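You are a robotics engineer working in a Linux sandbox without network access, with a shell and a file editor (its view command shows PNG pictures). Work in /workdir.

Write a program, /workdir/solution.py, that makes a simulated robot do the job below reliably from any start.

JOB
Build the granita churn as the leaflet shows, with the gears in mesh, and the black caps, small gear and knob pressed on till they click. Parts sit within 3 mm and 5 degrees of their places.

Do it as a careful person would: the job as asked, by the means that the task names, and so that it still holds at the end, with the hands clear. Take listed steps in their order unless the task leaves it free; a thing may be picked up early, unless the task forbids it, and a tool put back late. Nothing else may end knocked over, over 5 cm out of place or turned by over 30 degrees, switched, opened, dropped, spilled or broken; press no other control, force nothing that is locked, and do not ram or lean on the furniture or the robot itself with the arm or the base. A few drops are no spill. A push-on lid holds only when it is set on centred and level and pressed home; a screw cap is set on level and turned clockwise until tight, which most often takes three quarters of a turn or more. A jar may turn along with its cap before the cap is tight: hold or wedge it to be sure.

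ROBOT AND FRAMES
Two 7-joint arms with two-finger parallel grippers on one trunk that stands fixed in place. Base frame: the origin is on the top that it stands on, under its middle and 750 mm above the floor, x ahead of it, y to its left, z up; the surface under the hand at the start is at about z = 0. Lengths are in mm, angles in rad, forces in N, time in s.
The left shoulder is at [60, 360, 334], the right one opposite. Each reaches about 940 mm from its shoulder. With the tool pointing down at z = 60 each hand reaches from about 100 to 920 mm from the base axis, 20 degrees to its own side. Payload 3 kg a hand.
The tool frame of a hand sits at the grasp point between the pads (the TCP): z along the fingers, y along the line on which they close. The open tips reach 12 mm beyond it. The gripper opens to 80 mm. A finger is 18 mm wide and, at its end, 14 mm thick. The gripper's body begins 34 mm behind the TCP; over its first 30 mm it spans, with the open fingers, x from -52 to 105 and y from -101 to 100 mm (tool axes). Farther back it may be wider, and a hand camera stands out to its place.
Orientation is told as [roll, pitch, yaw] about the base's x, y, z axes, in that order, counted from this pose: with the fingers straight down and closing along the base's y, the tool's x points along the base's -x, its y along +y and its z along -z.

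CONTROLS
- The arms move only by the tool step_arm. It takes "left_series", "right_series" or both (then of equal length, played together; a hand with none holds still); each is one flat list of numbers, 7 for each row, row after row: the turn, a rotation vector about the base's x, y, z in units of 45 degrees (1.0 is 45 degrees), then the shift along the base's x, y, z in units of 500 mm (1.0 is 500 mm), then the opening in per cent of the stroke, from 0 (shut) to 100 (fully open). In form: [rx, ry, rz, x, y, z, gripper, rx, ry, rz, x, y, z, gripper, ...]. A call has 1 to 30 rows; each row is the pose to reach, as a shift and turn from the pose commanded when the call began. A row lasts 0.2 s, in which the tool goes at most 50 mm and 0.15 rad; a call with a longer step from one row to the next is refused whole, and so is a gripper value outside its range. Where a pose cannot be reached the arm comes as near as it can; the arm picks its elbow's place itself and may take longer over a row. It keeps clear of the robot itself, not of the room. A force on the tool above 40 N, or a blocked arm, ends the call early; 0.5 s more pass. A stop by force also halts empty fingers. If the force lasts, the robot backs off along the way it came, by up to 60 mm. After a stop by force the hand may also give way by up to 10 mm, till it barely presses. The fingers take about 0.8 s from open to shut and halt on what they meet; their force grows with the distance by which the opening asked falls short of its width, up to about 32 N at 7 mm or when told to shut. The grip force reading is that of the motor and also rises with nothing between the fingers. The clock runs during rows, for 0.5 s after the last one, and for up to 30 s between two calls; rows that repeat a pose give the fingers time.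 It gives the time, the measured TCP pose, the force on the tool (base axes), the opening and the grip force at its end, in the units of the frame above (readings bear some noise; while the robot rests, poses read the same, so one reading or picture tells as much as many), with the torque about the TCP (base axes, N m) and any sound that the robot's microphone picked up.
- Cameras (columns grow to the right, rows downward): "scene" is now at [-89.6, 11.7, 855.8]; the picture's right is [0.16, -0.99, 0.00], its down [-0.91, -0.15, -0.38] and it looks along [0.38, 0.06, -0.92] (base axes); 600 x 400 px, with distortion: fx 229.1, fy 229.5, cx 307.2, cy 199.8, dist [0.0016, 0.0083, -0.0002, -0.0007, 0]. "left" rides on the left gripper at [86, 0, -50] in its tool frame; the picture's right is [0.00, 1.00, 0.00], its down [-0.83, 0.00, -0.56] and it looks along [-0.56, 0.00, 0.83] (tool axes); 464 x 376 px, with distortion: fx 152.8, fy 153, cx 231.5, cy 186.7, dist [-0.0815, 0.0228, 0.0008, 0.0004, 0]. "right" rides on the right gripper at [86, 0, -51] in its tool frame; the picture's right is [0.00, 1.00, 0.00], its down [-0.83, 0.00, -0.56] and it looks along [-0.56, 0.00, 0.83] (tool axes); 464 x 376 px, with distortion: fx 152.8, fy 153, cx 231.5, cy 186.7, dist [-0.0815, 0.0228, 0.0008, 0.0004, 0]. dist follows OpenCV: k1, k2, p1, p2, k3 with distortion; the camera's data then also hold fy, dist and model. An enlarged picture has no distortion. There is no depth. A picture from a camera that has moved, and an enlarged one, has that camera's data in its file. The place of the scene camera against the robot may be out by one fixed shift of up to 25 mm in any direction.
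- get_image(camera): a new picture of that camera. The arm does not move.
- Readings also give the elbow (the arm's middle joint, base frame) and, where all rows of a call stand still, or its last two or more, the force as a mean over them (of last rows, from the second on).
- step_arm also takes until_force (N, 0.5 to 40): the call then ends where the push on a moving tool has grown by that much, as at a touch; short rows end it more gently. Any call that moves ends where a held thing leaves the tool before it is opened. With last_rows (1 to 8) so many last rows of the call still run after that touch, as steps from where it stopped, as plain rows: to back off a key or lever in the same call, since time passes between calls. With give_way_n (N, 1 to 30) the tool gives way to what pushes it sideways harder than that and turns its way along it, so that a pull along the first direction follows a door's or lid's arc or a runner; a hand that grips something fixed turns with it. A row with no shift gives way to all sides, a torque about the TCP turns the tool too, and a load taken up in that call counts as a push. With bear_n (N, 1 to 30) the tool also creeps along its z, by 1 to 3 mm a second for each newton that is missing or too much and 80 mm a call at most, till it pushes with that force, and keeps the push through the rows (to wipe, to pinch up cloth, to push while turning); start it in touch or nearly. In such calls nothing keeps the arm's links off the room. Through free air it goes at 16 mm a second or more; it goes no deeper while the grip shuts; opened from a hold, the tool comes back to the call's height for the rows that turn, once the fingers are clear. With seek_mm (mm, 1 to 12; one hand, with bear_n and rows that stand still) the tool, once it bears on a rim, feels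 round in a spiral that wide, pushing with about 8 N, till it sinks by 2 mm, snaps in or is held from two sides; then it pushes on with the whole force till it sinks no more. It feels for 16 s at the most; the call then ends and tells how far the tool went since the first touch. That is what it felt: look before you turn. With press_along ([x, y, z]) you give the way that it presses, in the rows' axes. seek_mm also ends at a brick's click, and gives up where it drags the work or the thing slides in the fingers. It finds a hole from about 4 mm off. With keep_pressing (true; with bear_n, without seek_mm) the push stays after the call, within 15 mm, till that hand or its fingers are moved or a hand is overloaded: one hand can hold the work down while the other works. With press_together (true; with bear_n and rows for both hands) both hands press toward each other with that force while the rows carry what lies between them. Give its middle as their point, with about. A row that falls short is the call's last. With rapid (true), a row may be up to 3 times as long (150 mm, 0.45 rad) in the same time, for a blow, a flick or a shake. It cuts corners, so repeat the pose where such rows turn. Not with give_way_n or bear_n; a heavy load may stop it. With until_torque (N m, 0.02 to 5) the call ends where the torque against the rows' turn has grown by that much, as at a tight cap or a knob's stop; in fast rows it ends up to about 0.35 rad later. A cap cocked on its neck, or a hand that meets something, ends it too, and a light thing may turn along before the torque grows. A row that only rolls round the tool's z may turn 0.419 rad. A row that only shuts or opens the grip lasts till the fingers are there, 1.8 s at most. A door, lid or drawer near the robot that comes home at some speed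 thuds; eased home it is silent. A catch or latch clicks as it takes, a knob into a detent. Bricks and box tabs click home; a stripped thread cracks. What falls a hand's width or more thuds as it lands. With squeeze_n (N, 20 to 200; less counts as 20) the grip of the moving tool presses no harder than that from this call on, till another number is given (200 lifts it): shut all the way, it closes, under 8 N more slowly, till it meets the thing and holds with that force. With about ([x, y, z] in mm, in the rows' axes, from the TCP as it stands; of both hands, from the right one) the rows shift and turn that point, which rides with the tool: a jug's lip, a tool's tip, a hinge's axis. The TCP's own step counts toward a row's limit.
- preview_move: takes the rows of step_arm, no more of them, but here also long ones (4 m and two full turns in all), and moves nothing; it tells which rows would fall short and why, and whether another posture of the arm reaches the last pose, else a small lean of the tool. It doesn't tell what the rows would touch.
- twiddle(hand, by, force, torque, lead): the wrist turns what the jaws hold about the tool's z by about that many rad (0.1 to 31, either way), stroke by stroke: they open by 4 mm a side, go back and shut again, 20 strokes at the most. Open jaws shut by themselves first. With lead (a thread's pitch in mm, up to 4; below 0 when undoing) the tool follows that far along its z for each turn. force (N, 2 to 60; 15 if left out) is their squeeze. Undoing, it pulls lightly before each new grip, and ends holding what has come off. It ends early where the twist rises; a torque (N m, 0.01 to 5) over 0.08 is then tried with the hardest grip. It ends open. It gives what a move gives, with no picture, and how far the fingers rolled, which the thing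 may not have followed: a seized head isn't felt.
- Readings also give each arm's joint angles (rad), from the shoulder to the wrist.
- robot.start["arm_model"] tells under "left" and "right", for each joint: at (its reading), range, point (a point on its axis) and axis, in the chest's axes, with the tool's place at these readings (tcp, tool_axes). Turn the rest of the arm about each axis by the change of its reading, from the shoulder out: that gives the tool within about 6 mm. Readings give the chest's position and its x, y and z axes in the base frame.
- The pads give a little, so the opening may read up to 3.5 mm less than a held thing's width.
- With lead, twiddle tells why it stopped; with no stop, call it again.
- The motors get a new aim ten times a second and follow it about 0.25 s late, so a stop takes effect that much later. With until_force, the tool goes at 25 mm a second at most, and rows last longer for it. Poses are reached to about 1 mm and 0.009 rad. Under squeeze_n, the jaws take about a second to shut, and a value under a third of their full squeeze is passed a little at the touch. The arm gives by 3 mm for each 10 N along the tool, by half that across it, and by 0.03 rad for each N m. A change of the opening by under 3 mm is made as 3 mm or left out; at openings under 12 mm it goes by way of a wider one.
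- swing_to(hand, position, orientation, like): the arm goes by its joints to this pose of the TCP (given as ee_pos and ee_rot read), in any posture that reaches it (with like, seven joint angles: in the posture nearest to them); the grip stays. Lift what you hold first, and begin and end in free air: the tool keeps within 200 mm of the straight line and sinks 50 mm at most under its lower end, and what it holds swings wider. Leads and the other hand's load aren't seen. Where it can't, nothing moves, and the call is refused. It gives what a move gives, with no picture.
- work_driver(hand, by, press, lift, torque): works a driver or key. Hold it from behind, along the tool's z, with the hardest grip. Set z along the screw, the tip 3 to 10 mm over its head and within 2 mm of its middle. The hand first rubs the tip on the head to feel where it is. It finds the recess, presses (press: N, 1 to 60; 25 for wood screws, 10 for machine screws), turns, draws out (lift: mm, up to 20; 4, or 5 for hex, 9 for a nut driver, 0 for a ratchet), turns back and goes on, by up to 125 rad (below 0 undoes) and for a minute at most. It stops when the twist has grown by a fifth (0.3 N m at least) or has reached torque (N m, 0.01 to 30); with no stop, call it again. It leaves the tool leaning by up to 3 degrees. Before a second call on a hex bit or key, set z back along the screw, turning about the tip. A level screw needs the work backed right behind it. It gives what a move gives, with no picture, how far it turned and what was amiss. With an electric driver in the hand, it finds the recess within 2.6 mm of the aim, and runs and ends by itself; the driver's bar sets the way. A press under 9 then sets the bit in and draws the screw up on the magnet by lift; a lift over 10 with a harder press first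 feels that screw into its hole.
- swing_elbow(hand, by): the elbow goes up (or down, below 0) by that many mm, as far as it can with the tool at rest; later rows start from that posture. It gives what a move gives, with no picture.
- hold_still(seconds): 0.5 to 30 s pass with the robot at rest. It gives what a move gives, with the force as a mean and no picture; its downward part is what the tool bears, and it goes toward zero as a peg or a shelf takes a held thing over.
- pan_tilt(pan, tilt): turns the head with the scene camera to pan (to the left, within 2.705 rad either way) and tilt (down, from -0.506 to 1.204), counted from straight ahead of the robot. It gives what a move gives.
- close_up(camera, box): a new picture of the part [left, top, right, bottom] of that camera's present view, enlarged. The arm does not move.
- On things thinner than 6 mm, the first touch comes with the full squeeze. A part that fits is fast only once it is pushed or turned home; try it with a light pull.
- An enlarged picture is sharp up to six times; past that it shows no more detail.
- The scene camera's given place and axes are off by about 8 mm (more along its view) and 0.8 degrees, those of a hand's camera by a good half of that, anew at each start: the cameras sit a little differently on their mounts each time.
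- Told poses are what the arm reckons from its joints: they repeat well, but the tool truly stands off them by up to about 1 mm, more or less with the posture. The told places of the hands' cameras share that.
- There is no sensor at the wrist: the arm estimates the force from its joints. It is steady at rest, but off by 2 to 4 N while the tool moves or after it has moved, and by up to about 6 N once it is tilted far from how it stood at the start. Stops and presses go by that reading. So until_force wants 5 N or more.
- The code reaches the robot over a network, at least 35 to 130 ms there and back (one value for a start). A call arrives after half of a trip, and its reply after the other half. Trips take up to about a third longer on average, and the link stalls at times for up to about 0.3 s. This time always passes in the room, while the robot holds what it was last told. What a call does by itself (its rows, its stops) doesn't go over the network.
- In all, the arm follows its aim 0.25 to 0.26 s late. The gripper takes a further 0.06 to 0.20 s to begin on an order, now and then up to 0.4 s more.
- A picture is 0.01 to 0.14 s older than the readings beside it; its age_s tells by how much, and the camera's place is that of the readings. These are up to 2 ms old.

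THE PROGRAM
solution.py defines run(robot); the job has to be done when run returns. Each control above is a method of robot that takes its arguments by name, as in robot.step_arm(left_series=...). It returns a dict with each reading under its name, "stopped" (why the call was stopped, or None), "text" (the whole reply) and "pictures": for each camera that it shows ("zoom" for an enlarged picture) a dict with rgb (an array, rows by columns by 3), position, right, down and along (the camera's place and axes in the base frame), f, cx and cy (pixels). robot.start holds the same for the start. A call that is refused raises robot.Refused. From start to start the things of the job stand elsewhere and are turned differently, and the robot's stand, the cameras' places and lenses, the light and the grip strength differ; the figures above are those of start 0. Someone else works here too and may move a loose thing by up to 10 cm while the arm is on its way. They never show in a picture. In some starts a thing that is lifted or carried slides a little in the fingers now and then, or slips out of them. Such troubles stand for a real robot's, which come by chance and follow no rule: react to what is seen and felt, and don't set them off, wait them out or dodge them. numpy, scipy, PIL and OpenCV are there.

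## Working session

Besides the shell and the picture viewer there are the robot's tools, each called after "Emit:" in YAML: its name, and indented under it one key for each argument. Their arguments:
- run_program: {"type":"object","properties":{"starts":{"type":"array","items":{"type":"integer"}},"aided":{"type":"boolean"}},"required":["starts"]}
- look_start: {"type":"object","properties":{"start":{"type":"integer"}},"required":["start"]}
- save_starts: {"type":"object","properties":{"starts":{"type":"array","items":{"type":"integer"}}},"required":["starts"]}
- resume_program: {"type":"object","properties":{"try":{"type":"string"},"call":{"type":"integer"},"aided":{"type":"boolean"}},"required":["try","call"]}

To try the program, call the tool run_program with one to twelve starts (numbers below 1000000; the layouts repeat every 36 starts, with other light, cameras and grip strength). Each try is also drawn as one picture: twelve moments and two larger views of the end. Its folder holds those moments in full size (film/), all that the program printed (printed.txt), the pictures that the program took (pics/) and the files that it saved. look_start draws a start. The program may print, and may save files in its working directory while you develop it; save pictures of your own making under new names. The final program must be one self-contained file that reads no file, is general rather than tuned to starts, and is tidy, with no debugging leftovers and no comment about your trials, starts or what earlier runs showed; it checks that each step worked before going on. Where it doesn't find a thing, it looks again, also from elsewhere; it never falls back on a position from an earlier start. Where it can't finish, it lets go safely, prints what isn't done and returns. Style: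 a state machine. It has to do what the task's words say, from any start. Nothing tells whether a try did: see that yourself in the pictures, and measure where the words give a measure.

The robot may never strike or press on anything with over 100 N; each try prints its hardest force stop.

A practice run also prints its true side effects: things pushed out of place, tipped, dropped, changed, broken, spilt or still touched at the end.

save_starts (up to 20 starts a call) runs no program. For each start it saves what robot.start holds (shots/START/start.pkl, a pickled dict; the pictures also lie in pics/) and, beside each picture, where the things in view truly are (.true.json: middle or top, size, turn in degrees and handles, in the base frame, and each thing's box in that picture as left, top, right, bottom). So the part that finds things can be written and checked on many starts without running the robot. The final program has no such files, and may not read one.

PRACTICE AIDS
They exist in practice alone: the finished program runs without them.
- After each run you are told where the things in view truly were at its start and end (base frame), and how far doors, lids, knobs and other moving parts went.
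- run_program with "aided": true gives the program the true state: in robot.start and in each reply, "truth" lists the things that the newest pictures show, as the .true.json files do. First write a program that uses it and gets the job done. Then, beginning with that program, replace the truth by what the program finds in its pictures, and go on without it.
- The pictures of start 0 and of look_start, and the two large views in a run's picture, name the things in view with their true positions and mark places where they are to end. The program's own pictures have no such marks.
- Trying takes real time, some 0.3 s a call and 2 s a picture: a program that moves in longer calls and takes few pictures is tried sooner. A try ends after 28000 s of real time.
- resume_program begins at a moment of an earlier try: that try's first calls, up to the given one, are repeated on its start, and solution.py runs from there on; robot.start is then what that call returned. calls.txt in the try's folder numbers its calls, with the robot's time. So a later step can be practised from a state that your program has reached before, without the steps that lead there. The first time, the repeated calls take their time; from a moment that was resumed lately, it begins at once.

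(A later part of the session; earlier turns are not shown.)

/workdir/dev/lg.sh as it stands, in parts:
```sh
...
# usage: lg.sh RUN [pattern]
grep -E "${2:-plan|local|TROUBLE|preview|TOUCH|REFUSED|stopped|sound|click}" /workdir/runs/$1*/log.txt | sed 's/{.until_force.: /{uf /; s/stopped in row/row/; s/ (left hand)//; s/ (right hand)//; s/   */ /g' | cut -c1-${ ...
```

```bash
cd /workdir; for s in 40 43 48 49 50 52; do echo == $s; grep  "TROUBLE\|NEW\|HELD" runs/036_start$s/log.txt | grep -v "oak\|leaflet\|spindle\|granita" | sed 's/was.*//; s/   */ /g' | cut -c1-120 | grep -v "NEW.* \(59\|65\|91\|124\|153\|159\|162\|164\|180\).0\]"; done
```

```text
== 40
 112.8 NEW handwheel [465.0, 360.0, 9.0] -90.0 0 
 122.7 HELD off chiller pack [ 1.8 -0.4 -6.4] tilt 1 1
 129.5 HELD off chiller pack [ 0.2 0.8 -6.7] tilt 1 1
 253.3 TROUBLE the right arm found no clear way
 305.7 NEW chiller pack [501.0, 241.0, 47.0] -180.0 0 
 357.9 HELD off freezing can [ 0.7 2.1 -0.7] tilt 1 0
 364.7 HELD off freezing can [-0.2 -2.2 0.4] tilt 1 1
 513.5 HELD off gear bridge [-2.1 -0.8 1.1] tilt 1 0
 561.2 NEW gear bridge [301.0, 158.0, 13.0] 0.0 0 
 576.3 HELD off gear bridge [ 0.3 -0.9 -2.4] tilt 0 1
 613.8 TROUBLE the bridge did not go in
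 693.0 TROUBLE the cap is not where it 
 788.6 TROUBLE the small gear does not show in the fingers
 794.3 TROUBLE the small gear does not show in the fingers
 800.9 TROUBLE the small gear does not show in the fingers
 823.3 NEW small gear [319.0, 140.0, 11.0] -133.0 0 
 916.7 TROUBLE the left hand has lost its load
 934.4 NEW crank knob [131.0, -144.0, 9.0] 98.0 87 
1005.5 NEW crank knob [360.0, 119.0, 9.0] -147.0 87 
== 43
 445.6 NEW gear bridge [239.0, 0.0, 13.0] -120.0 0 
 656.8 HELD off crank knob [ 1. 1.5 -1.5] tilt 88 88
 670.1 NEW crank knob [300.0, -39.0, 9.0] -150.0 87 
 687.0 HELD off crank knob [-0.4 0.2 0.2] tilt 3 0
 687.0 HELD off crank knob [-0.5 0.2 0.2] tilt 3 0
== 48
 118.2 NEW handwheel [515.0, 310.0, 9.0] -90.0 0 
== 49
 451.0 NEW gear bridge [242.0, 39.0, 13.0] 60.0 0 
 465.7 HELD off gear bridge [1.7 0.1 1.5] tilt 1 0
 665.6 HELD off crank knob [ 0.6 1. -0.1] tilt 3 0
 665.6 HELD off crank knob [ 0.3 1.4 -0. ] tilt 3 0
 665.6 HELD off crank knob [ 0.3 1.4 -1. ] tilt 3 0
 667.0 HELD off crank knob [-0.2 1.3 -0.5] tilt 3 0
 667.0 HELD off crank knob [-0.1 1.7 -0.6] tilt 3 0
== 50
 246.8 HELD off chiller pack [-2.1 1.1 0.3] tilt 0 0
 291.9 HELD off freezing can [-1.7 1.5 -0.2] tilt 1 1
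 291.9 HELD off freezing can [-1.6 1.6 -0.2] tilt 1 1
 456.0 NEW gear bridge [319.0, 201.0, 13.0] 29.0 0 
 637.2 TROUBLE the left arm fell short of its pose
== 52
 113.7 HELD off chiller pack [-1.8 1.6 0.8] tilt 0 0
 113.7 HELD off chiller pack [-1.7 1.5 0.7] tilt 0 0
 115.3 HELD off chiller pack [-2.1 1.1 0.9] tilt 0 0
 115.3 HELD off chiller pack [-2. 1.1 0.8] tilt 0 0
 141.4 TROUBLE the chiller pack is not where it 
 160.3 TROUBLE the right arm found no clear way
 263.7 TROUBLE the chiller pack is not where it 
 325.2 NEW chiller pack [240.0, 41.0, 47.0] 179.0 0 
 373.8 HELD off freezing can [-1.7 -1.2 -1.1] tilt 1 1
 510.1 NEW pot lid [105.0, -565.0, 9.0] -90.0 0 
 527.7 HELD off gear bridge [-0.3 0.1 2.6] tilt 1 0
 527.7 HELD off gear bridge [-0.3 0.1 2.7] tilt 1 0
 558.8 TROUBLE the cap is not where it 
```

```bash
cd /workdir; F='s/{.until_force.: /{uf /; s/stopped in row/row/; s/ (left hand)//; s/ (right hand)//; s/   */ /g'; awk '$1>=114 && $1<=145' runs/036_start40/log.txt | sed "$F" | cut -c1-200; echo; awk '$1>=900 && $1<=936' runs/036_start40/log.txt | sed "$F" | cut -c1-230; ls runs/036_start40; head -c 600 runs/036_start40/calls.txt
```

```text
 114.4 step_ l (1, [0.0, 0.0, 0.0], 32) -> [537.3, 256.2, 223.6] F [0.5, 1.0, 0.8] gap 32.3 
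 115.8 step_ l (4, [0.0, 1.7, -95.4], 32) -> [537.7, 257.3, 127.8] F [0.7, -0.4, 1.3] gap 32.3 
 115.8 settle [ 0.97 -0.14 -0.11] at [536.52 258.41 153.53] 0.86
 117.8 step_ l (5, [-1.2, 1.1, -29.6], 32) {uf 8.0} -> [536.5, 259.0, 98.0] F [2.0, 0.2, 1.3] gap 32.3 
 118.8 step_ l (2, [0.0, -0.6, -4.8], 32) -> [535.9, 258.0, 93.6] F [1.5, 0.4, 1.2] gap 32.3 
 119.8 step_ l (1, [0.0, 0.0, 0.0], 0) -> [535.9, 258.0, 93.7] F [1.7, 0.4, 1.4] gap 19.5 
 119.8 fit fit_load [ 0.01 0.3 0.38 0.45 -0.63 0.05] 0.96
 119.8 STATE carry 0 chiller pack calls 86
 121.3 step_ l (3, [0.0, 0.0, 34.5], 0) -> [536.3, 258.6, 128.1] F [1.2, 0.5, -0.9] gap 19.5 
 122.7 step_ l (4, [1.3, -2.6, 95.1], 0) -> [537.4, 255.5, 223.0] F [2.5, -0.6, -0.8] gap 19.1 
 122.7 HELD off chiller pack [ 1.8 -0.4 -6.4] tilt 1 1
 122.7 fit fit_load [ 0.67 0.31 0.18 0.1 -0.6 0.2 ] 0.79
 126.4 swing l -> [428.0, 121.5, 279.2] F [1.4, 0.3, -0.4] gap 19.1 
 129.5 swing l -> [249.5, -56.4, 298.1] F [1.7, 1.0, -1.0] gap 19.1 
 129.5 STATE insert 0 chiller pack calls 92
 129.5 HELD off chiller pack [ 0.2 0.8 -6.7] tilt 1 1
 129.5 fit fit_load [-0.23 0.17 0.87 1.03 1.96 0.12] 0.56
 129.5 fit fit_load [ 0.67 0. 0.91 0. -1.55 0. ] 0.85
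 129.5 edges 373
 129.5 fit sight_stand [ 0.62 0.13 0.07 0. 0. -0.33] 0.91
 131.6 step_ l (4, [0.1, -0.9, -98.7], 0) -> [249.4, -56.7, 198.9] F [2.2, -0.4, -0.9] gap 19.1 
 132.4 step_ l (1, [0.2, -0.6, 0.5], 0) -> [249.3, -58.0, 199.8] F [1.7, -0.7, -0.7] gap 19.1 
 133.2 step_ l (1, [0.3, 0.7, -0.4], 0) -> [249.2, -57.9, 199.9] F [2.1, -0.4, -0.8] gap 19.1 
 134.1 step_ l (1, [0.4, 0.6, -0.5], 0) -> [250.3, -56.6, 199.4] F [1.6, -0.8, -0.4] gap 19.1 
 134.1 fit fit_load [ 0.3 0.08 -0.16 0.67 -0.34 0.08] 0.86
 134.1 edges 266
 134.1 fit sight_stand [-0.7 0.1 0.08 0. 0. 0.17] 0.9
 135.3 step_ l (1, [-0.3, -0.4, -12.0], 0) -> [249.5, -56.8, 186.8] F [1.7, 0.6, -1.1] gap 19.1 
 136.1 step_ l (1, [0.5, -0.2, 0.6], 0) -> [249.8, -57.3, 187.9] F [1.5, 0.4, -1.4] gap 19.1 
 136.1 STATE lower 0 chiller pack calls 102
 138.3 step_ l (8, [-0.0, -0.0, -12.0], 0) {uf 7.0} -> [250.0, -56.9, 175.8] F [0.7, -0.2, -0.5] gap 19.1 
 142.2 step_ l (16, [-0.0, -0.0, -60.9], 0) {uf 7.0} -> [250.3, -57.1, 114.4] F [1.5, 0.2, -0.5] gap 19.1 
 142.2 STATE press 0 chiller pack calls 104
 144.2 step_ l (8, [-0.0, -0.0, -9.5], 0) {uf 10} -> [250.5, -57.6, 112.8] F [1.1, 0.1, -0.3] gap 19.1 row 7: TOUCH 
 144.2 STATE release 0 chiller pack calls 105

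 901.0 swing r -> [279.4, -559.8, 600.3] F [0.3, -0.3, -0.7] gap 80.0 
 903.9 swing l -> [358.7, 84.7, 509.8] F [0.2, -1.5, 2.3] gap 79.6 
 905.5 swing l -> [336.5, -75.9, 342.4] F [1.0, 0.1, 1.9] gap 79.6 
 907.0 swing l -> [195.7, -155.3, 144.9] F [2.0, 0.3, 1.9] gap 79.6 
 907.0 settle [ 1. -0. -4.07] at [ 158.05 -213.92 -9.62] 0.84
 907.0 STATE grasp 12 knob calls 725
 908.7 step_ l (1, [0.0, 0.0, 0.0], 45) -> [195.7, -155.1, 144.7] F [2.0, 0.4, 1.8] gap 44.5 
 910.1 step_ l (4, [-37.5, -58.1, -95.0], 45) -> [157.8, -212.9, 50.1] F [1.4, 0.0, 1.7] gap 44.5 
 910.1 settle [ 0.45 1.85 -0.8 ] at [ 158.79 -212.17 -10.43] 0.58
 912.2 step_ l (6, [1.1, 1.4, -30.4], 45) {uf 8.0} -> [159.4, -211.6, 18.9] F [1.6, 1.1, 0.6] gap 44.5 
 913.2 step_ l (2, [-0.5, 0.1, -4.2], 45) -> [158.6, -211.6, 15.4] F [2.1, 0.5, 1.8] gap 44.5 
 914.7 step_ l (1, [0.0, 0.0, 0.0], 0) -> [159.0, -211.2, 15.5] F [1.8, 0.6, 0.8] gap 32.5 
 914.7 fit fit_load [-0.17 -0.07 0.18 -0.07 -0.04 0.02] 0.92
 914.7 STATE carry 12 knob calls 732
 916.2 step_ l (3, [0.0, 0.0, 34.2], 0) -> [159.5, -211.1, 48.8] F [1.4, -0.6, 0.9] gap 27.7 
 916.7 step_ l (5, [36.2, 56.4, 95.9], 0) -> [159.6, -208.8, 51.9] F [1.1, -0.9, 1.0] gap 0.0 row 1: the held thing left the tool 
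 916.7 TROUBLE the left hand has lost its load
 916.7 STATE recover 12 knob calls 734
 918.4 step_ l (1, [0.0, 0.0, 0.0], 42) -> [159.7, -208.9, 51.6] F [1.2, -0.7, 1.1] gap 42.0 
 920.0 step_ l (5, [36.0, 54.2, 93.1], 42) -> [195.4, -154.0, 145.1] F [1.0, -0.6, 0.2] gap 42.0 
 920.0 STATE resume 12 knob calls 736
 920.0 STATE seek 12 knob calls 736
 921.4 step_ l (1, [0.0, 0.0, 0.0], 80) -> [195.4, -154.3, 145.0] F [1.0, -0.5, 0.4] gap 80.0 
 923.3 swing l -> [219.2, -153.3, 283.0] F [-0.1, -0.2, 1.2] gap 80.0 
 926.0 swing l -> [464.4, 196.1, 480.1] F [1.0, -0.4, 0.8] gap 80.0 
 928.1 swing l -> [259.5, 489.3, 619.7] F [-0.1, 0.2, 1.1] gap 80.0 
 930.3 swing r -> [353.3, -383.7, 518.6] F [-0.8, 0.0, -0.7] gap 80.0 
 932.3 swing r -> [289.5, -193.5, 429.4] F [-0.5, 0.8, -0.7] gap 80.0 
 934.4 swing r -> [103.4, -104.2, 336.3] F [-0.1, -0.2, -0.6] gap 80.0 
 934.4 NEW crank knob [131.0, -144.0, 9.0] 98.0 87 was [[159, -213, 9]]
calls.txt
ck
cloud.png
dbg
film
film.png
log.txt
pics
printed.txt
solution.py
views.pkl
1 1.3 s step_arm
2 2.5 s step_arm
3 4.8 s swing_to
4 8.2 s swing_to
5 8.3 s close_up
6 8.5 s get_image
7 10.2 s swing_to
8 10.3 s close_up
9 10.4 s get_image
10 12.3 s swing_to
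11 12.4 s close_up
12 12.6 s get_image
13 14.2 s swing_to
14 14.3 s close_up
15 14.4 s get_image
16 16.5 s swing_to
17 16.6 s close_up
18 16.8 s get_image
19 19.4 s swing_to
20 19.5 s close_up
21 19.6 s get_image
22 21.3 s swing_to
23 21.4 s close_up
24 21.5 s get_image
25 23.6 s swing_to
26 23.8 s close_up
27 23.9 s get_image
28 25.5 s swing_to
29 25.6 s close_up
30 25.8 s get_image
31 28.0 s swing_to
32 30.1 s swing_t
```

```bash
cd /workdir; cat src/d_fit.py; ls runs/036_start75/dbg | sed -n 1,30p | tr '\n' ' '; cat dev/mont.py
```

```text
# ---------------------------------------------------------------- pictures and the edge fitter

def camera_pose(picture):
    pose = np.eye(4)
    axes = np.stack([picture['right'], picture['down'], picture['along']], 1)
    pose[:3, :3] = Rotation.from_matrix(axes).as_matrix()
    pose[:3, 3] = picture['position']
    return pose


def sample(image, pixels):
    """The image's values at (column, row) positions of any array shape."""
    flat = np.asarray(pixels, np.float32).reshape(-1, 2)
    padded = np.zeros((-(-len(flat) // 512) * 512, 2), np.float32)
    padded[:len(flat)] = flat
    values = cv2.remap(image, padded.reshape(-1, 512, 2), None, cv2.INTER_LINEAR,
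                       borderMode=cv2.BORDER_REPLICATE)
    return values.reshape((-1,) + image.shape[2:])[:len(flat)].reshape(np.shape(pixels)[:-1] + image.shape[2:])


def tones_of(rgb, floor):
    """Lightness and two colour differences, all as logarithms so that shade hardly alters the colour."""
    red, green, blue = np.moveaxis(np.log(rgb.astype(np.float32) + floor), 2, 0)
    return np.dstack([(red + green + blue) / 3, 1.2 * (red - green), 0.6 * (red + green) - 1.2 * blue])


def wood_tone(tones, guess=(0.24, 0.5), spread=0.3):
    """The median tone of the pixels whose colour is near the guess; None if there are few."""
    pixels = tones[::4, ::4].reshape(-1, 3)
    for width in (spread, 0.1):
        near = pixels[norm(pixels[:, 1:] - guess) < width]
        if len(near) < 0.04 * len(pixels):
            return None
        tone = np.median(near, 0)
        guess = tone[1:]
    return tone


def window(values, limits, soft):
    return np.clip(np.minimum(values - limits[0], limits[1] - values) / soft + 0.5, 0, 1)


class View:
    """A picture without distortion, with its camera's pose and the (shape, pose) pairs in its way."""

    def __init__(self, picture, pose, blockers=(), wood=None):
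        self.rgb, self.f = np.ascontiguousarray(picture['rgb']), picture['f']
        self.centre = np.array([picture['cx'], picture['cy']], float)
        self.pose, self.blockers = pose, list(blockers)
        self.size = np.array(self.rgb.shape[1::-1])
        if picture.get('dist') is not None:
            given = np.array([[self.f, 0, self.centre[0]], [0, picture['fy'], self.centre[1]], [0, 0, 1]])
            self.rgb = cv2.undistort(self.rgb, given, np.asarray(picture['dist'], float), None, self.matrix())
        self.wood = wood

    def colours(self):
        """Hue and saturation, with the wood as white balance, and lightness against the wood nearby."""
        tones = tones_of(cv2.GaussianBlur(self.rgb.astype(np.float32), (0, 0), 0.8), 8)
        wood = wood_tone(tones) if self.wood is None else wood_tone(tones, self.wood[1:], 0.12)
        if wood is not None:
            self.wood = wood
        elif self.wood is None:
            self.wood = np.array([np.median(tones[..., 0]), 0.24, 0.5])
        light, a, b = np.moveaxis(tones - self.wood.astype(np.float32), 2, 0)
        wooden = (np.hypot(a, b) < 0.12).astype(np.float32)
        nearby = cv2.blur(light * wooden, (61, 61)) / (cv2.blur(wooden, (61, 61)) + 0.03)
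        return np.degrees(np.arctan2(b + 0.52, a + 0.26)) % 360, np.hypot(a + 0.26, b + 0.52), light - nearby

    def open(self):
        """Which pixels show the room, and not a blocker or the picture's blank rim."""
        pixels = np.stack(np.meshgrid(*[np.arange(1.5, extent, 4) for extent in self.size]), -1)
        shown = self.shows(origin(self.pose) + 200 * self.rays(pixels.reshape(-1, 2)), 4.0).reshape(pixels.shape[:2])
        shown = np.kron(shown, np.ones((4, 4), bool))[:self.size[1], :self.size[0]]
        return shown & ndimage.binary_erosion(self.rgb.any(2), iterations=2)

    def likeness(self, paint):
        """0 to 1 for each pixel: how much it looks like the paint."""
        shares = [window(*each) for each in zip(self.colours, paint, (8, 0.14, 0.25))]
        return np.prod(shares, 0).astype(np.float32)

    def matrix(self):
        return np.array([[self.f, 0, self.centre[0]], [0, self.f, self.centre[1]], [0, 0, 1]])

    def project(self, points):
        local = (np.asarray(points, float) - self.pose[:3, 3]) @ self.pose[:3, :3]
        return self.centre + self.f * local[..., :2] / np.maximum(local[..., 2:], 1.0)

    def contains(self, pixels, border=3):
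        return ((pixels >= border) & (pixels <= self.size - 1 - border)).all(-1)

    def rays(self, pixels):
        flat = (np.asarray(pixels, float) - self.centre) / self.f
        return np.concatenate([flat, np.ones_like(flat[..., :1])], -1) @ self.pose[:3, :3].T

    def on_level(self, pixels, z):
        """Where the pixels' rays meet the level z."""
        rays = self.rays(pixels)
        return origin(self.pose) + rays * (z - self.pose[2, 3]) / np.minimum(rays[..., 2:], -1e-3)

    def pixel_size(self, point):
        return max((point - origin(self.pose)) @ self.pose[:3, 2], 20.0) / self.f

    @functools.lru_cache(maxsize=20)
    def blurred(self, sigma):
        """The picture's tones, blurred."""
        return cv2.GaussianBlur(tones_of(self.rgb, 20), (0, 0), sigma)

    def shows(self, points, margin=1.5):
        """Which points (base frame) lie in the picture with no blocker before them."""
        shown = self.contains(self.project(points))
        for shape, pose in self.blockers:
            back = inverse(pose)
            shown[shown] = ~shape.hides(carry(back, points[shown]), carry(back, origin(self.pose)), margin)
        return shown


def edge_normals(shape, pose, view, points, directions):
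    """The edges' normals in the picture, and the change of tone to be expected along each."""
    pixels = view.project(carry(pose, points))
    normals = unit(view.project(carry(pose, points + 0.1 * directions)) - pixels)[:, ::-1] * (1, -1)
    if shape.paint.tint is None:
        return normals, np.zeros((len(points), 3))
    back, step = inverse(pose), np.clip(0.7 / view.pixel_size(origin(pose)), 1, 4) * normals
    sides = carry(back, origin(view.pose) + view.rays(np.vstack([pixels + step, pixels - step])))
    ahead, behind = shape.shows_paint(sides, carry(back, origin(view.pose))).reshape(2, -1).astype(float)
    return normals, np.outer(ahead - behind, unit(np.array(shape.paint.tint, float)))


def visible_edges(shape, pose, view, spacing=5.0):
    """The shape's edge points (own frame) that the view should show, with what edge_normals() tells."""
    eye = carry(inverse(pose), origin(view.pose))
    points, directions = shape.edges(eye, spacing * view.pixel_size(origin(pose)))
    keep = view.shows(carry(pose, points))
    keep[keep] = ~shape.hides(points[keep], eye)
    if not keep.any():
        return points[keep], np.zeros((0, 2)), np.zeros((0, 3))
    return (points[keep], *edge_normals(shape, pose, view, points[keep], directions[keep]))


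def edge_count(shape, pose, views):
    return sum(len(visible_edges(shape, pose, view)[0]) for view in views)


def edge_strength(change, expected):
    """0 to 1: how much a change of tone looks like an edge; one of the wrong sense counts little."""
    size = norm(change)
    sense = (change * expected).sum(-1) / np.maximum(size, 1e-6)
    return size / (size + 0.05) * np.clip(0.8 + 2 * sense, 0.1, 1)


def nearest_edges(view, pixels, normals, expected, reach):
    """For each pixel, the offset along its normal to the likeliest edge, and that edge's strength."""
    blur = round(max(0.7, reach / 6), 1)
    offsets = np.arange(-reach - blur, reach + 1.2 * blur, blur / 2)
    lines = pixels[:, None] + offsets[:, None] * normals[:, None]
    along = normals[:, None, ::-1] * (1, -1)
    profile = np.mean([sample(view.blurred(blur), lines + side * along) for side in (-1.5, 0, 1.5)], 0)
    change = profile[:, 2:] - profile[:, :-2]
    slope = norm(change)
    before, here, after = slope[:, :-2], slope[:, 1:-1], slope[:, 2:]
    places = offsets[2:-2] + blur / 4 * (after - before) / np.maximum(2 * here - before - after, 1e-9)
    peaks = (here > before) & (here >= after) & (here > 0.01)
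    strength = peaks * edge_strength(change[:, 1:-1], expected[:, None])
    best = (strength * np.exp(-np.minimum((1.5 * places / reach) ** 2, 20))).argmax(1)
    rows = np.arange(len(pixels))
    return places[rows, best] * (strength[rows, best] > 0), strength[rows, best]


def best_step(shape, pose, views, steps, blur):
    """The pose after the one of `steps` (as for nudged) that lays its edges best on the views'."""
    steps = np.asarray(steps, float)
    turns = Rotation.from_rotvec(steps[:, 3:]).as_matrix()
    score = np.zeros(len(steps))
    for view in views:
        points, normals, expected = visible_edges(shape, pose, view, 4.0)
        every = slice(None, None, len(points) // 160 + 1)
        points, normals, expected = points[every], normals[every], expected[every]
        if len(points):
            pixels = view.project(carry(pose, points @ turns.transpose(0, 2, 1) + steps[:, None, :3]))
            image = view.blurred(round(blur, 1))
            change = sample(image, pixels + normals * blur / 2) - sample(image, pixels - normals * blur / 2)
            score += (edge_strength(change, expected) * view.contains(pixels)).mean(1)
    return nudged(pose, steps[score.argmax()])


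def search(shape, pose, views, span, pitch=3.0):
    """Tries all poses within `span` (as for nudged) of the given one, about `pitch` pixels apart."""
    size = np.mean([view.pixel_size(origin(pose)) for view in views])
    extent = norm(shape.edges(Z * 1e3, 10.0)[0][:, :2]).max()
    scale = np.r_[np.ones(3), np.full(3, extent)] / size
    while np.prod(2 * np.ceil(span * scale / pitch) + 1) > 4000:
        pitch *= 1.15
    axes = [np.linspace(-out, out, 2 * int(np.ceil(out * each / pitch)) + 1) for out, each in zip(span, scale)]
    pose = best_step(shape, pose, views, list(itertools.product(*axes)), 0.6 * pitch)
    return search(shape, pose, views, (np.asarray(span) > 0) * pitch / scale) if pitch > 4.5 else pose


def pixel_slopes(view, pose, points, normals):
    """How far each edge point moves along its normal for a small nudge of the shape, and of the camera."""
    to_camera = inverse(view.pose) @ pose
    local = carry(to_camera, points)
    pull = view.f / local[:, 2:] * np.c_[normals, -(normals * local[:, :2]).sum(1) / local[:, 2]]
    own = pull @ to_camera[:3, :3]
    return np.hstack([own, np.cross(points, own), -pull, -np.cross(local, pull)])


def fit(shape, pose, views, freedom, reaches=(8, 5, 3, 2, 2), camera_freedom=np.zeros(6)):
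    """Refines a pose on the views' edges; `freedom` is how far it may be out, as for nudged().

    With `camera_freedom` the views' own poses are refined too, all by the same nudge.
    Returns the pose and the share of the shape's edges that the pictures bear out.
    """
    freedom = np.r_[freedom, camera_freedom].astype(float)
    free = np.flatnonzero(freedom)
    total, support = np.zeros(12), 0.0
    for reach in reaches:
        rows, misses, weights = [], [], []
        for view in views:
            points, normals, expected = visible_edges(shape, pose, view)
            if len(points):
                offsets, strength = nearest_edges(view, view.project(carry(pose, points)), normals, expected, reach)
                rows.append(pixel_slopes(view, pose, points, normals)[:, free])
                misses.append(offsets)
                weights.append(strength)
        if sum(map(len, misses)) < 12:
            return pose, 0.0
        rows, misses, weights = np.vstack(rows), np.concatenate(misses), np.concatenate(weights)
        prior = 4.0 / freedom[free] ** 2
        step = np.zeros(len(free))
        for width in reach * np.array([0.6, 0.4, 0.3, 0.25, 0.25]):
            trust = weights / (1 + ((misses - rows @ step) / width) ** 2) ** 2
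            step = np.linalg.solve(rows.T * trust @ rows + np.diag(prior),
                                   rows.T * trust @ misses - prior * total[free])
        support = np.mean((weights > 0.2) & (np.abs(misses - rows @ step) < 1.2))
        change = np.zeros(12)
        change[free] = step
        pose, total = nudged(pose, change[:6]), total + change
        for view in views:
            view.pose = nudged(view.pose, change[6:])
    return pose, float(support)


def evidence(shape, pose, view):
    """How far a view bears a pose out: by the edges, by the paint, and how much of the shape it shows."""
    points, normals, expected = visible_edges(shape, pose, view)
    if len(points) < 8:
        return 0.0, 0.0, 0.0
    offsets, strength = nearest_edges(view, view.project(carry(pose, points)), normals, expected, 3)
    support = np.mean((strength > 0.2) * np.clip(2 - np.abs(offsets) / 0.9, 0, 1))
    outline = view.project(carry(pose, shape.skin))
    low, high = outline.min(0), outline.max(0)
    pitch = (high - low).max() / 22
    pixels = np.stack(np.meshgrid(*[np.arange(a - 3 * pitch, b + 3 * pitch, pitch) for a, b in zip(low, high)]), -1)
    back, eye = inverse(pose), origin(view.pose)
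    depth = view.pixel_size(carry(pose, shape.skin.mean(0))) * view.f
    sights = (eye + view.rays(pixels) * depth).reshape(-1, 3)
    inside = shape.shows_paint(carry(back, sights), carry(back, eye)).reshape(pixels.shape[:2])
    around = ndimage.binary_dilation(inside, iterations=3) & ~ndimage.binary_dilation(inside)
    shown = view.shows(sights).reshape(inside.shape)
    like = sample(view.likeness(shape.paint), pixels)
    inner, outer = [like[mask & shown].sum() / max((mask & shown).sum(), 1) for mask in (inside, around)]
    return float(support), float(inner - 0.7 * outer), (inside & shown).sum() / max(inside.sum(), 1)
0060.8_000_calibrate.jpg 0060.8_001_calibrate.jpg 0082.1_002_calibrate.jpg 0082.1_003_calibrate.jpg 0107.1_004_approach.jpg 0110.1_005_grasp.jpg 0114.1_006_grasp.jpg 0117.2_007_carry.jpg 0117.2_008_carry.jpg 0120.2_009_insert.jpg 0120.2_010_insert.jpg 0120.2_011_insert.jpg 0122.4_012_insert.jpg 0122.4_013_insert.jpg 0122.4_014_insert.jpg 0184.2_015_carry.jpg 0184.2_016_carry.jpg 0186.1_017_insert.jpg 0186.1_018_insert.jpg 0186.1_019_insert.jpg 0188.1_020_insert.jpg 0188.1_021_insert.jpg 0188.1_022_insert.jpg 0258.6_023_carry.jpg 0258.6_024_carry.jpg 0260.4_025_insert.jpg 0260.4_026_insert.jpg 0260.4_027_insert.jpg 0264.9_028_insert.jpg 0264.9_029_insert.jpg import sys, cv2, numpy as np
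def mont(out, files, cols=2, scale=1.0, rot=False):
    ims=[cv2.imread(f) if isinstance(f,str) else f for f in files]
    if rot: ims=[i[::-1,::-1] for i in ims]
    ims=[cv2.resize(i,None,fx=scale,fy=scale,interpolation=cv2.INTER_CUBIC if scale>1 else cv2.INTER_AREA) for i in ims]
    h=max(i.shape[0] for i in ims); w=max(i.shape[1] for i in ims)
    rows=(len(ims)+cols-1)//cols
    M=np.zeros((rows*h,cols*w,3),np.uint8)
    for k,i in enumerate(ims):
        r,c=divmod(k,cols); M[r*h:r*h+i.shape[0],c*w:c*w+i.shape[1]]=i
    cv2.imwrite(out,M)
if __name__=='__main__':
    a=sys.argv
    mont(a[1],a[5:],int(a[2]),float(a[3]),int(a[4]))
```

```bash
cd /workdir; d=runs/036_start75/dbg; python3 dev/mont.py /tmp/a.png 2 1.3 0 $d/0114.1_006* $d/0117.2_007* $d/0117.2_008* $d/0122.4_012*
```

```text
(no output)
```

View /tmp/a.png

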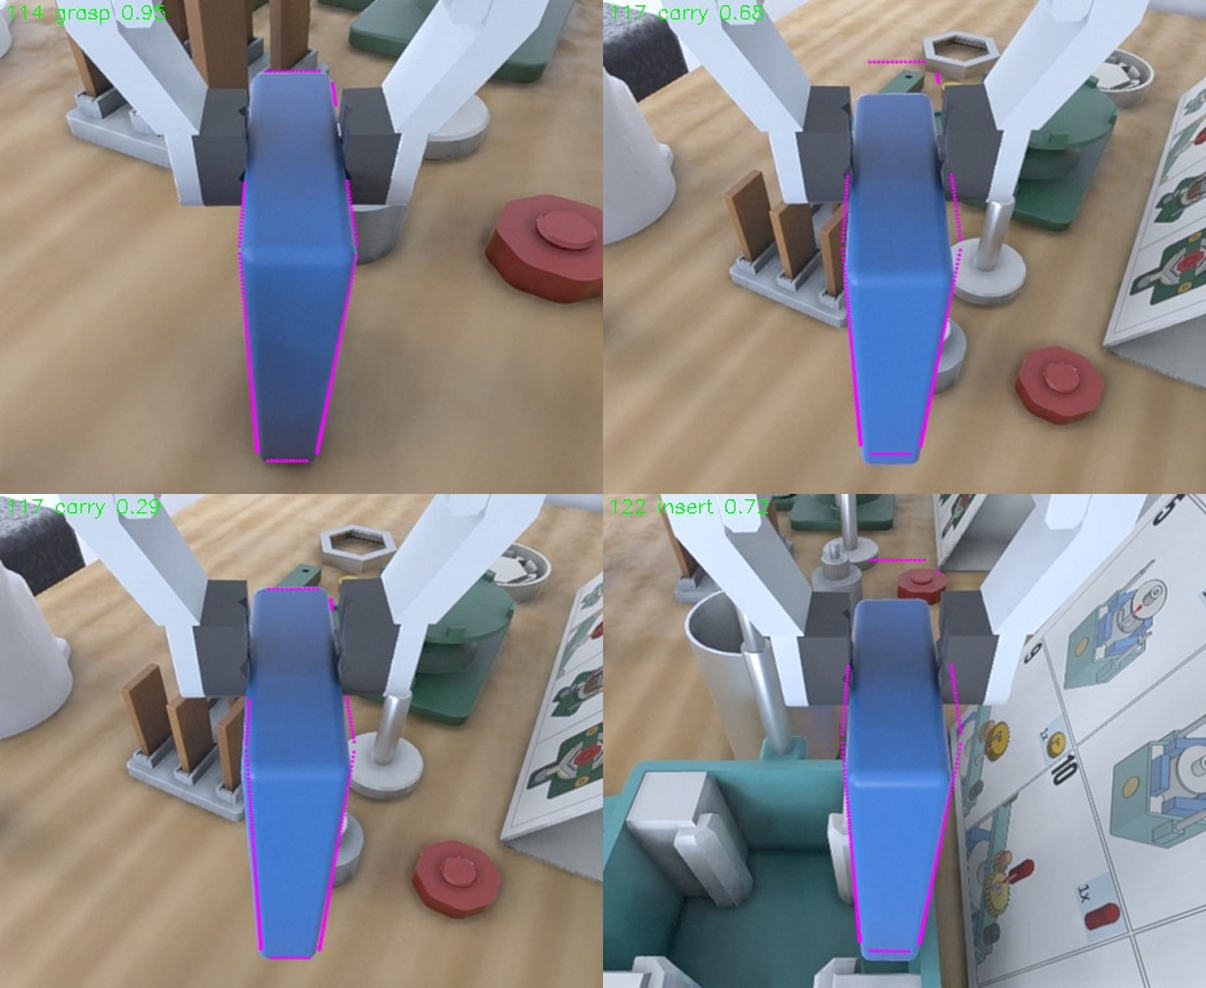

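```bash
cd /workdir; F='s/{.until_force.: /{uf /; s/stopped in row/row/; s/ (left hand)//; s/ (right hand)//; s/   */ /g'; awk '$1>=574 && $1<=640' runs/036_start40/log.txt | grep -v "edges\|STATE" | sed "$F" | cut -c1-250; awk '$1>=770 && $1<=802' runs/036_start40/log.txt | grep "fit\|plan\|gap 1[0-9]" | sed "$F" | cut -c1-150; ls runs/036_start40/dbg | awk -F_ '$1>=770 && $1<=790' | tr '\n' ' '
```

```text
 576.3 swing r -> [304.7, -60.6, 224.5] F [-1.0, -0.1, -0.8] gap 29.4 
 576.3 HELD off gear bridge [ 0.3 -0.9 -2.4] tilt 0 1
 576.3 fit fit_load [ 0.79 0.3 2.22 -0.21 -0.02 0.09] 0.96
 576.3 fit sight_stand [-0.25 0.31 -0.03 0. 0. -0.08] 0.98
 577.7 step_ r (1, [0.6, 1.4, -27.2], 0) -> [305.5, -59.1, 197.1] F [-0.4, 0.0, -1.9] gap 29.4 
 577.7 fit fit_load [ 0.76 0.25 -0.59 -0.3 0.14 0.1 ] 0.92
 577.7 fit sight_stand [ 0.1 -0.04 -0.07 0. 0. -0.03] 0.99
 578.9 step_ r (1, [-0.2, -0.1, -11.0], 0) -> [305.7, -58.7, 185.8] F [-0.4, 1.4, -0.4] gap 29.4 
 579.7 step_ r (1, [-0.4, -0.5, 0.3], 0) -> [304.3, -58.9, 186.4] F [-0.1, 0.8, -1.7] gap 29.4 
 580.5 step_ r (1, [1.0, -0.3, -0.3], 0) -> [305.4, -59.8, 186.1] F [-0.7, 0.5, -2.3] gap 29.4 
 581.3 step_ r (1, [-0.1, 0.6, 0.0], 0) -> [305.3, -58.9, 186.1] F [-0.9, 0.4, -2.1] gap 29.4 
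 583.6 step_ r (8, [-0.0, -0.0, -12.0], 0) {uf 7.0} -> [305.4, -58.6, 174.4] F [0.0, 0.4, -1.3] gap 29.4 
 585.0 step_ r (4, [-0.0, -0.0, -12.8], 0) {uf 7.0} -> [305.8, -58.6, 168.4] F [-1.3, -0.5, 0.1] gap 29.4 row 4: TOUCH 
 586.1 step_ r (2, [-0.0, -0.0, -6.8], 0) {uf 7.0} -> [305.9, -58.6, 168.4] F [-1.4, -0.6, 0.8] gap 29.4 row 2: TOUCH 
 591.6 step_ r (3, [0.0, 0.0, 0.0], 0) {'bear_n': 12, 'seek_mm': 3, 'press_along': [0, 0, -1]} -> [304.9, -57.7, 168.6] F [3.5, 0.3, -1.6] gap 29.4 row 3: it sank and bears again, or is held from two sides {'the right tool went since the first touch'
 593.0 step_ r (6, [-0.0, -0.0, -8.0], 0) {uf 7.0} -> [304.9, -57.7, 168.5] F [1.2, 0.4, -0.9] gap 29.4 row 4: TOUCH 
 597.6 step_ r (3, [0.0, 0.0, 0.0], 0) {'bear_n': 12, 'seek_mm': 3, 'press_along': [0, 0, -1]} -> [307.3, -58.6, 168.6] F [-0.4, 1.3, -0.5] gap 29.4 row 3: it sank and bears again, or is held from two sides {'the right tool went since the first touch
 599.1 step_ r (6, [-0.0, -0.0, -8.0], 0) {uf 7.0} -> [307.5, -58.0, 168.5] F [-0.2, 0.0, 0.0] gap 29.4 row 4: TOUCH 
 604.7 step_ r (3, [0.0, 0.0, 0.0], 0) {'bear_n': 12, 'seek_mm': 3, 'press_along': [0, 0, -1]} -> [305.8, -58.2, 168.2] F [-0.7, 0.0, 0.9] gap 29.4 row 3: it sank and bears again, or is held from two sides {'the right tool went since the first touch'
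 606.1 step_ r (6, [-0.0, -0.0, -7.6], 0) {uf 7.0} -> [306.0, -57.9, 168.3] F [-0.4, 0.6, -0.3] gap 29.4 row 4: TOUCH 
 612.5 step_ r (3, [0.0, 0.0, 0.0], 0) {'bear_n': 12, 'seek_mm': 3, 'press_along': [0, 0, -1]} -> [306.7, -57.0, 168.6] F [-0.1, -1.4, -0.2] gap 29.4 row 3: it sank and bears again, or is held from two sides {'the right tool went since the first touc
 613.8 step_ r (6, [-0.0, -0.0, -8.0], 0) {uf 7.0} -> [306.6, -57.0, 168.6] F [0.4, -2.7, 0.5] gap 29.4 row 3: TOUCH 
 613.8 TROUBLE the bridge did not go in
 615.0 step_ r (3, [0.0, 0.0, 25.5], 0) -> [307.0, -55.7, 193.6] F [-0.7, -0.7, -1.7] gap 29.4 
 616.3 step_ r (2, [-2.1, -4.5, 30.6], 0) -> [304.4, -60.4, 224.5] F [-0.3, 0.6, -1.9] gap 29.4 
 616.3 plan bridge right cost 2.18 grasp 30 0.0 fetch 0.54 [302. 160. 13. 0. 0. 180.] bring 0.73 [305. -59. 159. 0. 0. 88.] cpu 0.0
 616.3 NEW freezing can [306.0, -57.0, 65.0] 30.0 0 was [[316, 152, 53], [306, -60, 65]]
 616.3 fit fit_load [ 0.43 0.31 -1.05 -0.38 0.42 -0.08] 0.94
 617.3 swing r -> [305.6, -59.1, 228.5] F [-1.3, -0.2, -1.3] gap 29.4 
 617.3 fit fit_load [ 0.64 0.31 -0.94 -0.37 0.19 0.06] 0.94
 617.3 fit sight_stand [-0.74 0.51 -0.05 0. 0. -0.58] 0.99
 618.9 step_ r (2, [0.3, 0.3, -30.8], 0) -> [305.9, -59.0, 198.1] F [-0.8, -0.1, -1.0] gap 29.4 
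 618.9 fit fit_load [ 0.78 0.34 -1.15 -0.43 -0.09 0.03] 0.93
 618.9 fit sight_stand [-0. 0.2 -0.07 0. 0. -0.1 ] 0.98
 620.1 step_ r (1, [0.3, 0.3, -12.1], 0) -> [305.8, -58.9, 185.6] F [-0.7, -0.9, -1.6] gap 29.4 
 622.4 step_ r (8, [-0.0, -0.0, -12.0], 0) {uf 7.0} -> [306.7, -58.4, 173.7] F [1.8, 0.7, -0.8] gap 29.4 
 623.7 step_ r (4, [-0.0, -0.0, -12.2], 0) {uf 7.0} -> [306.1, -58.6, 168.4] F [1.5, 1.2, 1.3] gap 29.4 row 4: TOUCH 
 624.8 step_ r (2, [-0.0, -0.0, -6.9], 0) {uf 7.0} -> [306.2, -58.5, 168.4] F [0.5, 1.0, 0.9] gap 29.4 row 2: TOUCH 
 630.7 step_ r (3, [0.0, 0.0, 0.0], 0) {'bear_n': 12, 'seek_mm': 3, 'press_along': [0, 0, -1]} -> [306.1, -56.8, 168.2] F [0.1, -1.0, 0.3] gap 29.4 row 3: it sank and bears again, or is held from two sides {'the right tool went since the first touch'
 632.6 step_ r (6, [-0.0, -0.0, -7.7], 0) {uf 7.0} -> [306.2, -56.9, 160.7] F [-0.6, -3.3, 0.7] gap 29.4 
 634.6 step_ r (8, [-0.0, -0.0, -9.2], 0) {uf 10} -> [306.1, -56.9, 157.6] F [-1.3, -0.8, 1.0] gap 29.4 row 7: TOUCH 
 635.7 step_ r (1, [0.0, 0.0, 0.0], 39) -> [306.1, -56.9, 157.5] F [-1.2, 0.8, 0.2] gap 39.5 
 637.1 step_ r (4, [0.0, 0.0, 36.5], 39) -> [306.0, -56.6, 194.0] F [-0.8, 0.6, -2.0] gap 39.5 
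 638.1 step_ r (2, [-0.7, -2.6, 34.6], 39) -> [304.8, -59.0, 228.3] F [-0.5, 1.0, -1.0] gap 39.5 
 639.4 step_ r (1, [0.0, 0.0, 0.0], 80) -> [304.9, -58.9, 228.2] F [-0.3, 1.1, -0.8] gap 79.6 
 778.4 step_ r (1, [0.0, 0.0, 0.0], 0) -> [111.4, 100.8, 27.5] F [-1.4, 0.5, 0.6] gap 15.5 
 778.4 fit fit_load [ 0.09 0.67 -0.32 0.04 0.06 -0.03] 0.86
 779.8 step_ r (3, [0.0, 0.0, 35.0], 0) -> [111.1, 100.5, 62.5] F [-1.1, 1.6, -1.1] gap 15.5 
 781.3 step_ r (4, [0.1, 0.1, 95.0], 0) -> [111.0, 100.5, 157.9] F [-0.7, 0.1, -2.0] gap 15.5 
 781.3 fit fit_load [-0.25 0.69 -0.09 0.15 0.03 -0.05] 0.83
 784.5 swing r -> [304.5, -55.7, 248.3] F [-0.1, 0.5, -1.7] gap 15.5 
 784.5 fit fit_load [ 0.14 0.7 -0.45 0.08 0.36 -0.07] 0.82
 784.5 fit sight_stand [ 0.11 -0.26 -0.06 0. 0. 0.28] 0.94
 786.1 step_ r (2, [0.1, -0.5, -40.5], 0) -> [304.0, -56.4, 207.7] F [0.1, 0.3, -1.5] gap 15.5 
 786.9 step_ r (1, [0.6, 0.2, 0.1], 0) -> [305.2, -55.6, 207.8] F [-1.0, 0.8, -0.1] gap 15.5 
 787.8 step_ r (1, [-0.6, -0.6, 0.0], 0) -> [305.0, -56.5, 207.8] F [-0.7, 0.7, -0.3] gap 15.5 
 788.6 step_ r (1, [-0.4, 0.3, 0.0], 0) -> [304.2, -56.4, 207.6] F [-1.3, 0.9, -1.0] gap 15.5 
 788.6 fit fit_load [-0.05 0.23 -0.19 -0.15 0.65 -0.04] 0.31
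 788.6 fit fit_load [ 0.38 0. -0.3 -0. 0.62 -0. ] 0.38
 789.8 step_ r (1, [0.0, 0.0, 5.9], 0) -> [304.2, -56.7, 214.3] F [-0.4, 0.4, -0.4] gap 15.5 
 790.8 step_ r (2, [0.3, 1.1, 34.2], 0) -> [303.8, -55.5, 248.3] F [-0.7, -0.3, -1.7] gap 15.5 
 790.8 plan small gear right cost 1.9 grasp 16 1.0 fetch 1.18 [111. 101. 27. 0. 23. 19.] bring 0.72 [305. -56. 179. 0. 23. 129.] cpu 0.0
 790.8 fit fit_load [ 0.21 0.69 -0.49 -0.01 0.37 -0.07] 0.83
 791.9 swing r -> [305.0, -55.9, 248.7] F [0.3, 0.1, -1.1] gap 15.5 
 791.9 fit fit_load [ 0.28 0.74 -0.48 0.14 0.34 -0.01] 0.79
 791.9 fit sight_stand [-0.04 0.27 -0.03 0. 0. 0.01] 0.96
 793.5 step_ r (2, [-0.1, -0.0, -41.3], 0) -> [304.0, -56.0, 207.6] F [0.1, 1.4, -0.5] gap 15.5 
 794.3 step_ r (1, [0.9, 0.1, -0.2], 0) -> [304.9, -56.4, 207.3] F [-0.9, 0.5, 0.0] gap 15.5 
 794.3 fit fit_load [ 0.09 0.18 -0.18 -0.03 0.34 -0.02] 0.34
 794.3 fit fit_load [ 0.37 0. -0.25 -0. 0.74 0. ] 0.38
 795.5 step_ r (1, [0.0, 0.0, 6.5], 0) -> [304.9, -56.5, 213.8] F [-0.3, 1.4, -0.5] gap 15.5 
 796.5 step_ r (2, [-0.3, 0.3, 35.0], 0) -> [304.6, -55.6, 248.8] F [-0.9, 0.2, -2.1] gap 15.5 
 796.5 plan small gear right cost 1.9 grasp 16 1.0 fetch 1.18 [111. 101. 27. 0. 23. 19.] bring 0.71 [305. -56. 178. 0. 22. 129.] cpu 0.0
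 796.5 fit fit_load [ 0.17 0.68 -0.32 0.11 0.08 -0.04] 0.81
 797.6 swing r -> [304.8, -55.7, 248.7] F [-0.6, 0.1, -1.9] gap 15.5 
 797.6 fit fit_load [ 0.04 0.63 -0.36 0.02 0.17 0.02] 0.83
 797.6 fit sight_stand [-0.03 -0.33 -0.03 0. 0. 0.02] 0.94
 799.2 step_ r (2, [-0.3, -0.2, -41.4], 0) -> [304.4, -56.6, 206.2] F [-0.2, 0.3, 0.5] gap 15.5 
 800.0 step_ r (1, [0.1, 0.7, 1.1], 0) -> [304.5, -55.2, 208.1] F [0.3, 0.6, -1.0] gap 15.5 
 800.9 step_ r (1, [-0.0, -0.7, -0.8], 0) -> [304.3, -56.4, 206.9] F [-0.2, 0.6, -0.3] gap 15.5 
 800.9 fit fit_load [-0.07 0.22 -0.18 0.05 0.42 -0.01] 0.34
 800.9 fit fit_load [-0.22 -0. 0. -0. 1.32 -0. ] 0.37
 802.0 step_ r (1, [0.0, 0.0, 6.5], 0) -> [304.4, -56.1, 213.5] F [-0.9, 0.3, -1.9] gap 15.5 
0771.0_164_approach.jpg 0774.1_165_grasp.jpg 0778.4_166_grasp.jpg 0781.3_167_carry.jpg 0784.5_168_insert.jpg 0784.5_169_insert.jpg 0788.6_170_insert.jpg 0788.6_171_insert.jpg 
```

```bash
cd /workdir; d=runs/036_start40/dbg; python3 dev/mont.py /tmp/a.png 2 1.0 0 $d/0784.5_168* $d/0788.6_170*; for s in 40 43 48 49 50 52; do echo == $s; grep "local" runs/036_start$s/log.txt | grep -v chiller | sed 's/   */ /g; s/merit/m/; s/mine.*true/true/; s/tilt.*//; s/ 0\. / /g' | cut -c1-120 | head -4; grep -c seek_mm runs/036_start$s/log.txt; done
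```

```text
== 40
 392.4 local can [ 1.58 -0.04 12.77 0. -135. ] m 0.49 true [306.0, -60.0, 65.0] yaw 30.0 
 440.9 local paddle [-1.06 -0.47 17.2 0. -0.22] m 0.49 true [306.0, -57.0, 91.0] yaw -2.0 
 488.4 local lid [ -1.19 -1.5 110.6 0. -150. ] m 0.75 true [304.0, -57.0, 124.0] yaw -63.0 
 643.0 local bridge [ -0.81 -0.86 140.2 0. 0.02] m 0.89 true [306.0, -57.0, 153.0] yaw -92.0 
5
== 43
 313.5 local can [ 0.08 0.55 12.37 0. 135. ] m 0.44 true [355.0, -223.0, 65.0] yaw -38.0 
 358.0 local paddle [-1.13 0.12 17.18 0. 89.39] m 0.46 true [355.0, -222.0, 91.0] yaw -92.0 
 403.0 local lid [ -0.29 0.4 111.22 0. -150. ] m 0.77 true [355.0, -223.0, 124.0] yaw 106.0 
 477.2 local bridge [ 0.08 0.16 140.49 0. -0.05] m 0.81 true [355.0, -223.0, 153.0] yaw -92.0 
1
== 48
 345.1 local can [ 0.14 1.39 12.86 0. 45. ] m 0.47 true [371.0, -130.0, 65.0] yaw -23.0 
 389.9 local paddle [ 0.33 0.35 15.79 0. 90.39] m 0.51 true [369.0, -130.0, 91.0] yaw 0.0 
 433.8 local lid [ 0.49 1.3 110.75 0. -75. ] m 0.78 true [370.0, -130.0, 124.0] yaw -102.0 
 476.2 local bridge [ -0.03 0.41 141.31 0. -0.19] m 0.88 true [370.0, -130.0, 153.0] yaw -90.0 
1
== 49
 305.5 local can [ 0.45 -0.89 12.33 0. -135. ] m 0.45 true [391.0, -111.0, 65.0] yaw 41.0 
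 357.1 local paddle [ -0.48 -0.23 16.53 0. -179.73] m 0.51 true [391.0, -111.0, 91.0] yaw -177.0 
 408.4 local lid [ 0.27 -1.15 111.67 0. 120. ] m 0.74 true [391.0, -111.0, 124.0] yaw -130.0 
 487.9 local bridge [ -0.3 -0.15 140.92 0. -0.41] m 0.91 true [391.0, -110.0, 153.0] yaw 2.0 
1
== 50
 318.6 local can [-1.7 -0.14 12.33 0. 45. ] m 0.48 true [393.0, 5.0, 65.0] yaw -58.0 
 367.4 local paddle [-0.92 -0.26 16.57 0. 0.04] m 0.5 true [392.0, 4.0, 91.0] yaw 7.0 
 412.1 local lid [ -0.68 -0.81 110.28 0. 180. ] m 0.82 true [392.0, 4.0, 124.0] yaw 44.0 
 490.6 local bridge [ 0.18 0.06 140.93 0. 0.12] m 0.86 true [393.0, 3.0, 153.0] yaw -83.0 
1
== 52
 410.7 local can [ 1.06 0.22 12.4 0. -45. ] m 0.45 true [428.0, -9.0, 65.0] yaw 169.0 
 459.7 local paddle [ 0.9 -0.02 16.75 0. -89.98] m 0.52 true [428.0, -9.0, 91.0] yaw -92.0 
 498.4 local lid [ 2.06 -0.16 110.92 0. -45. ] m 0.82 true [428.0, -8.0, 124.0] yaw 79.0 
 553.0 local bridge [ 0.55 -0.27 141.06 0. -0.09] m 0.9 true [429.0, -10.0, 153.0] yaw 87.0 
1
```

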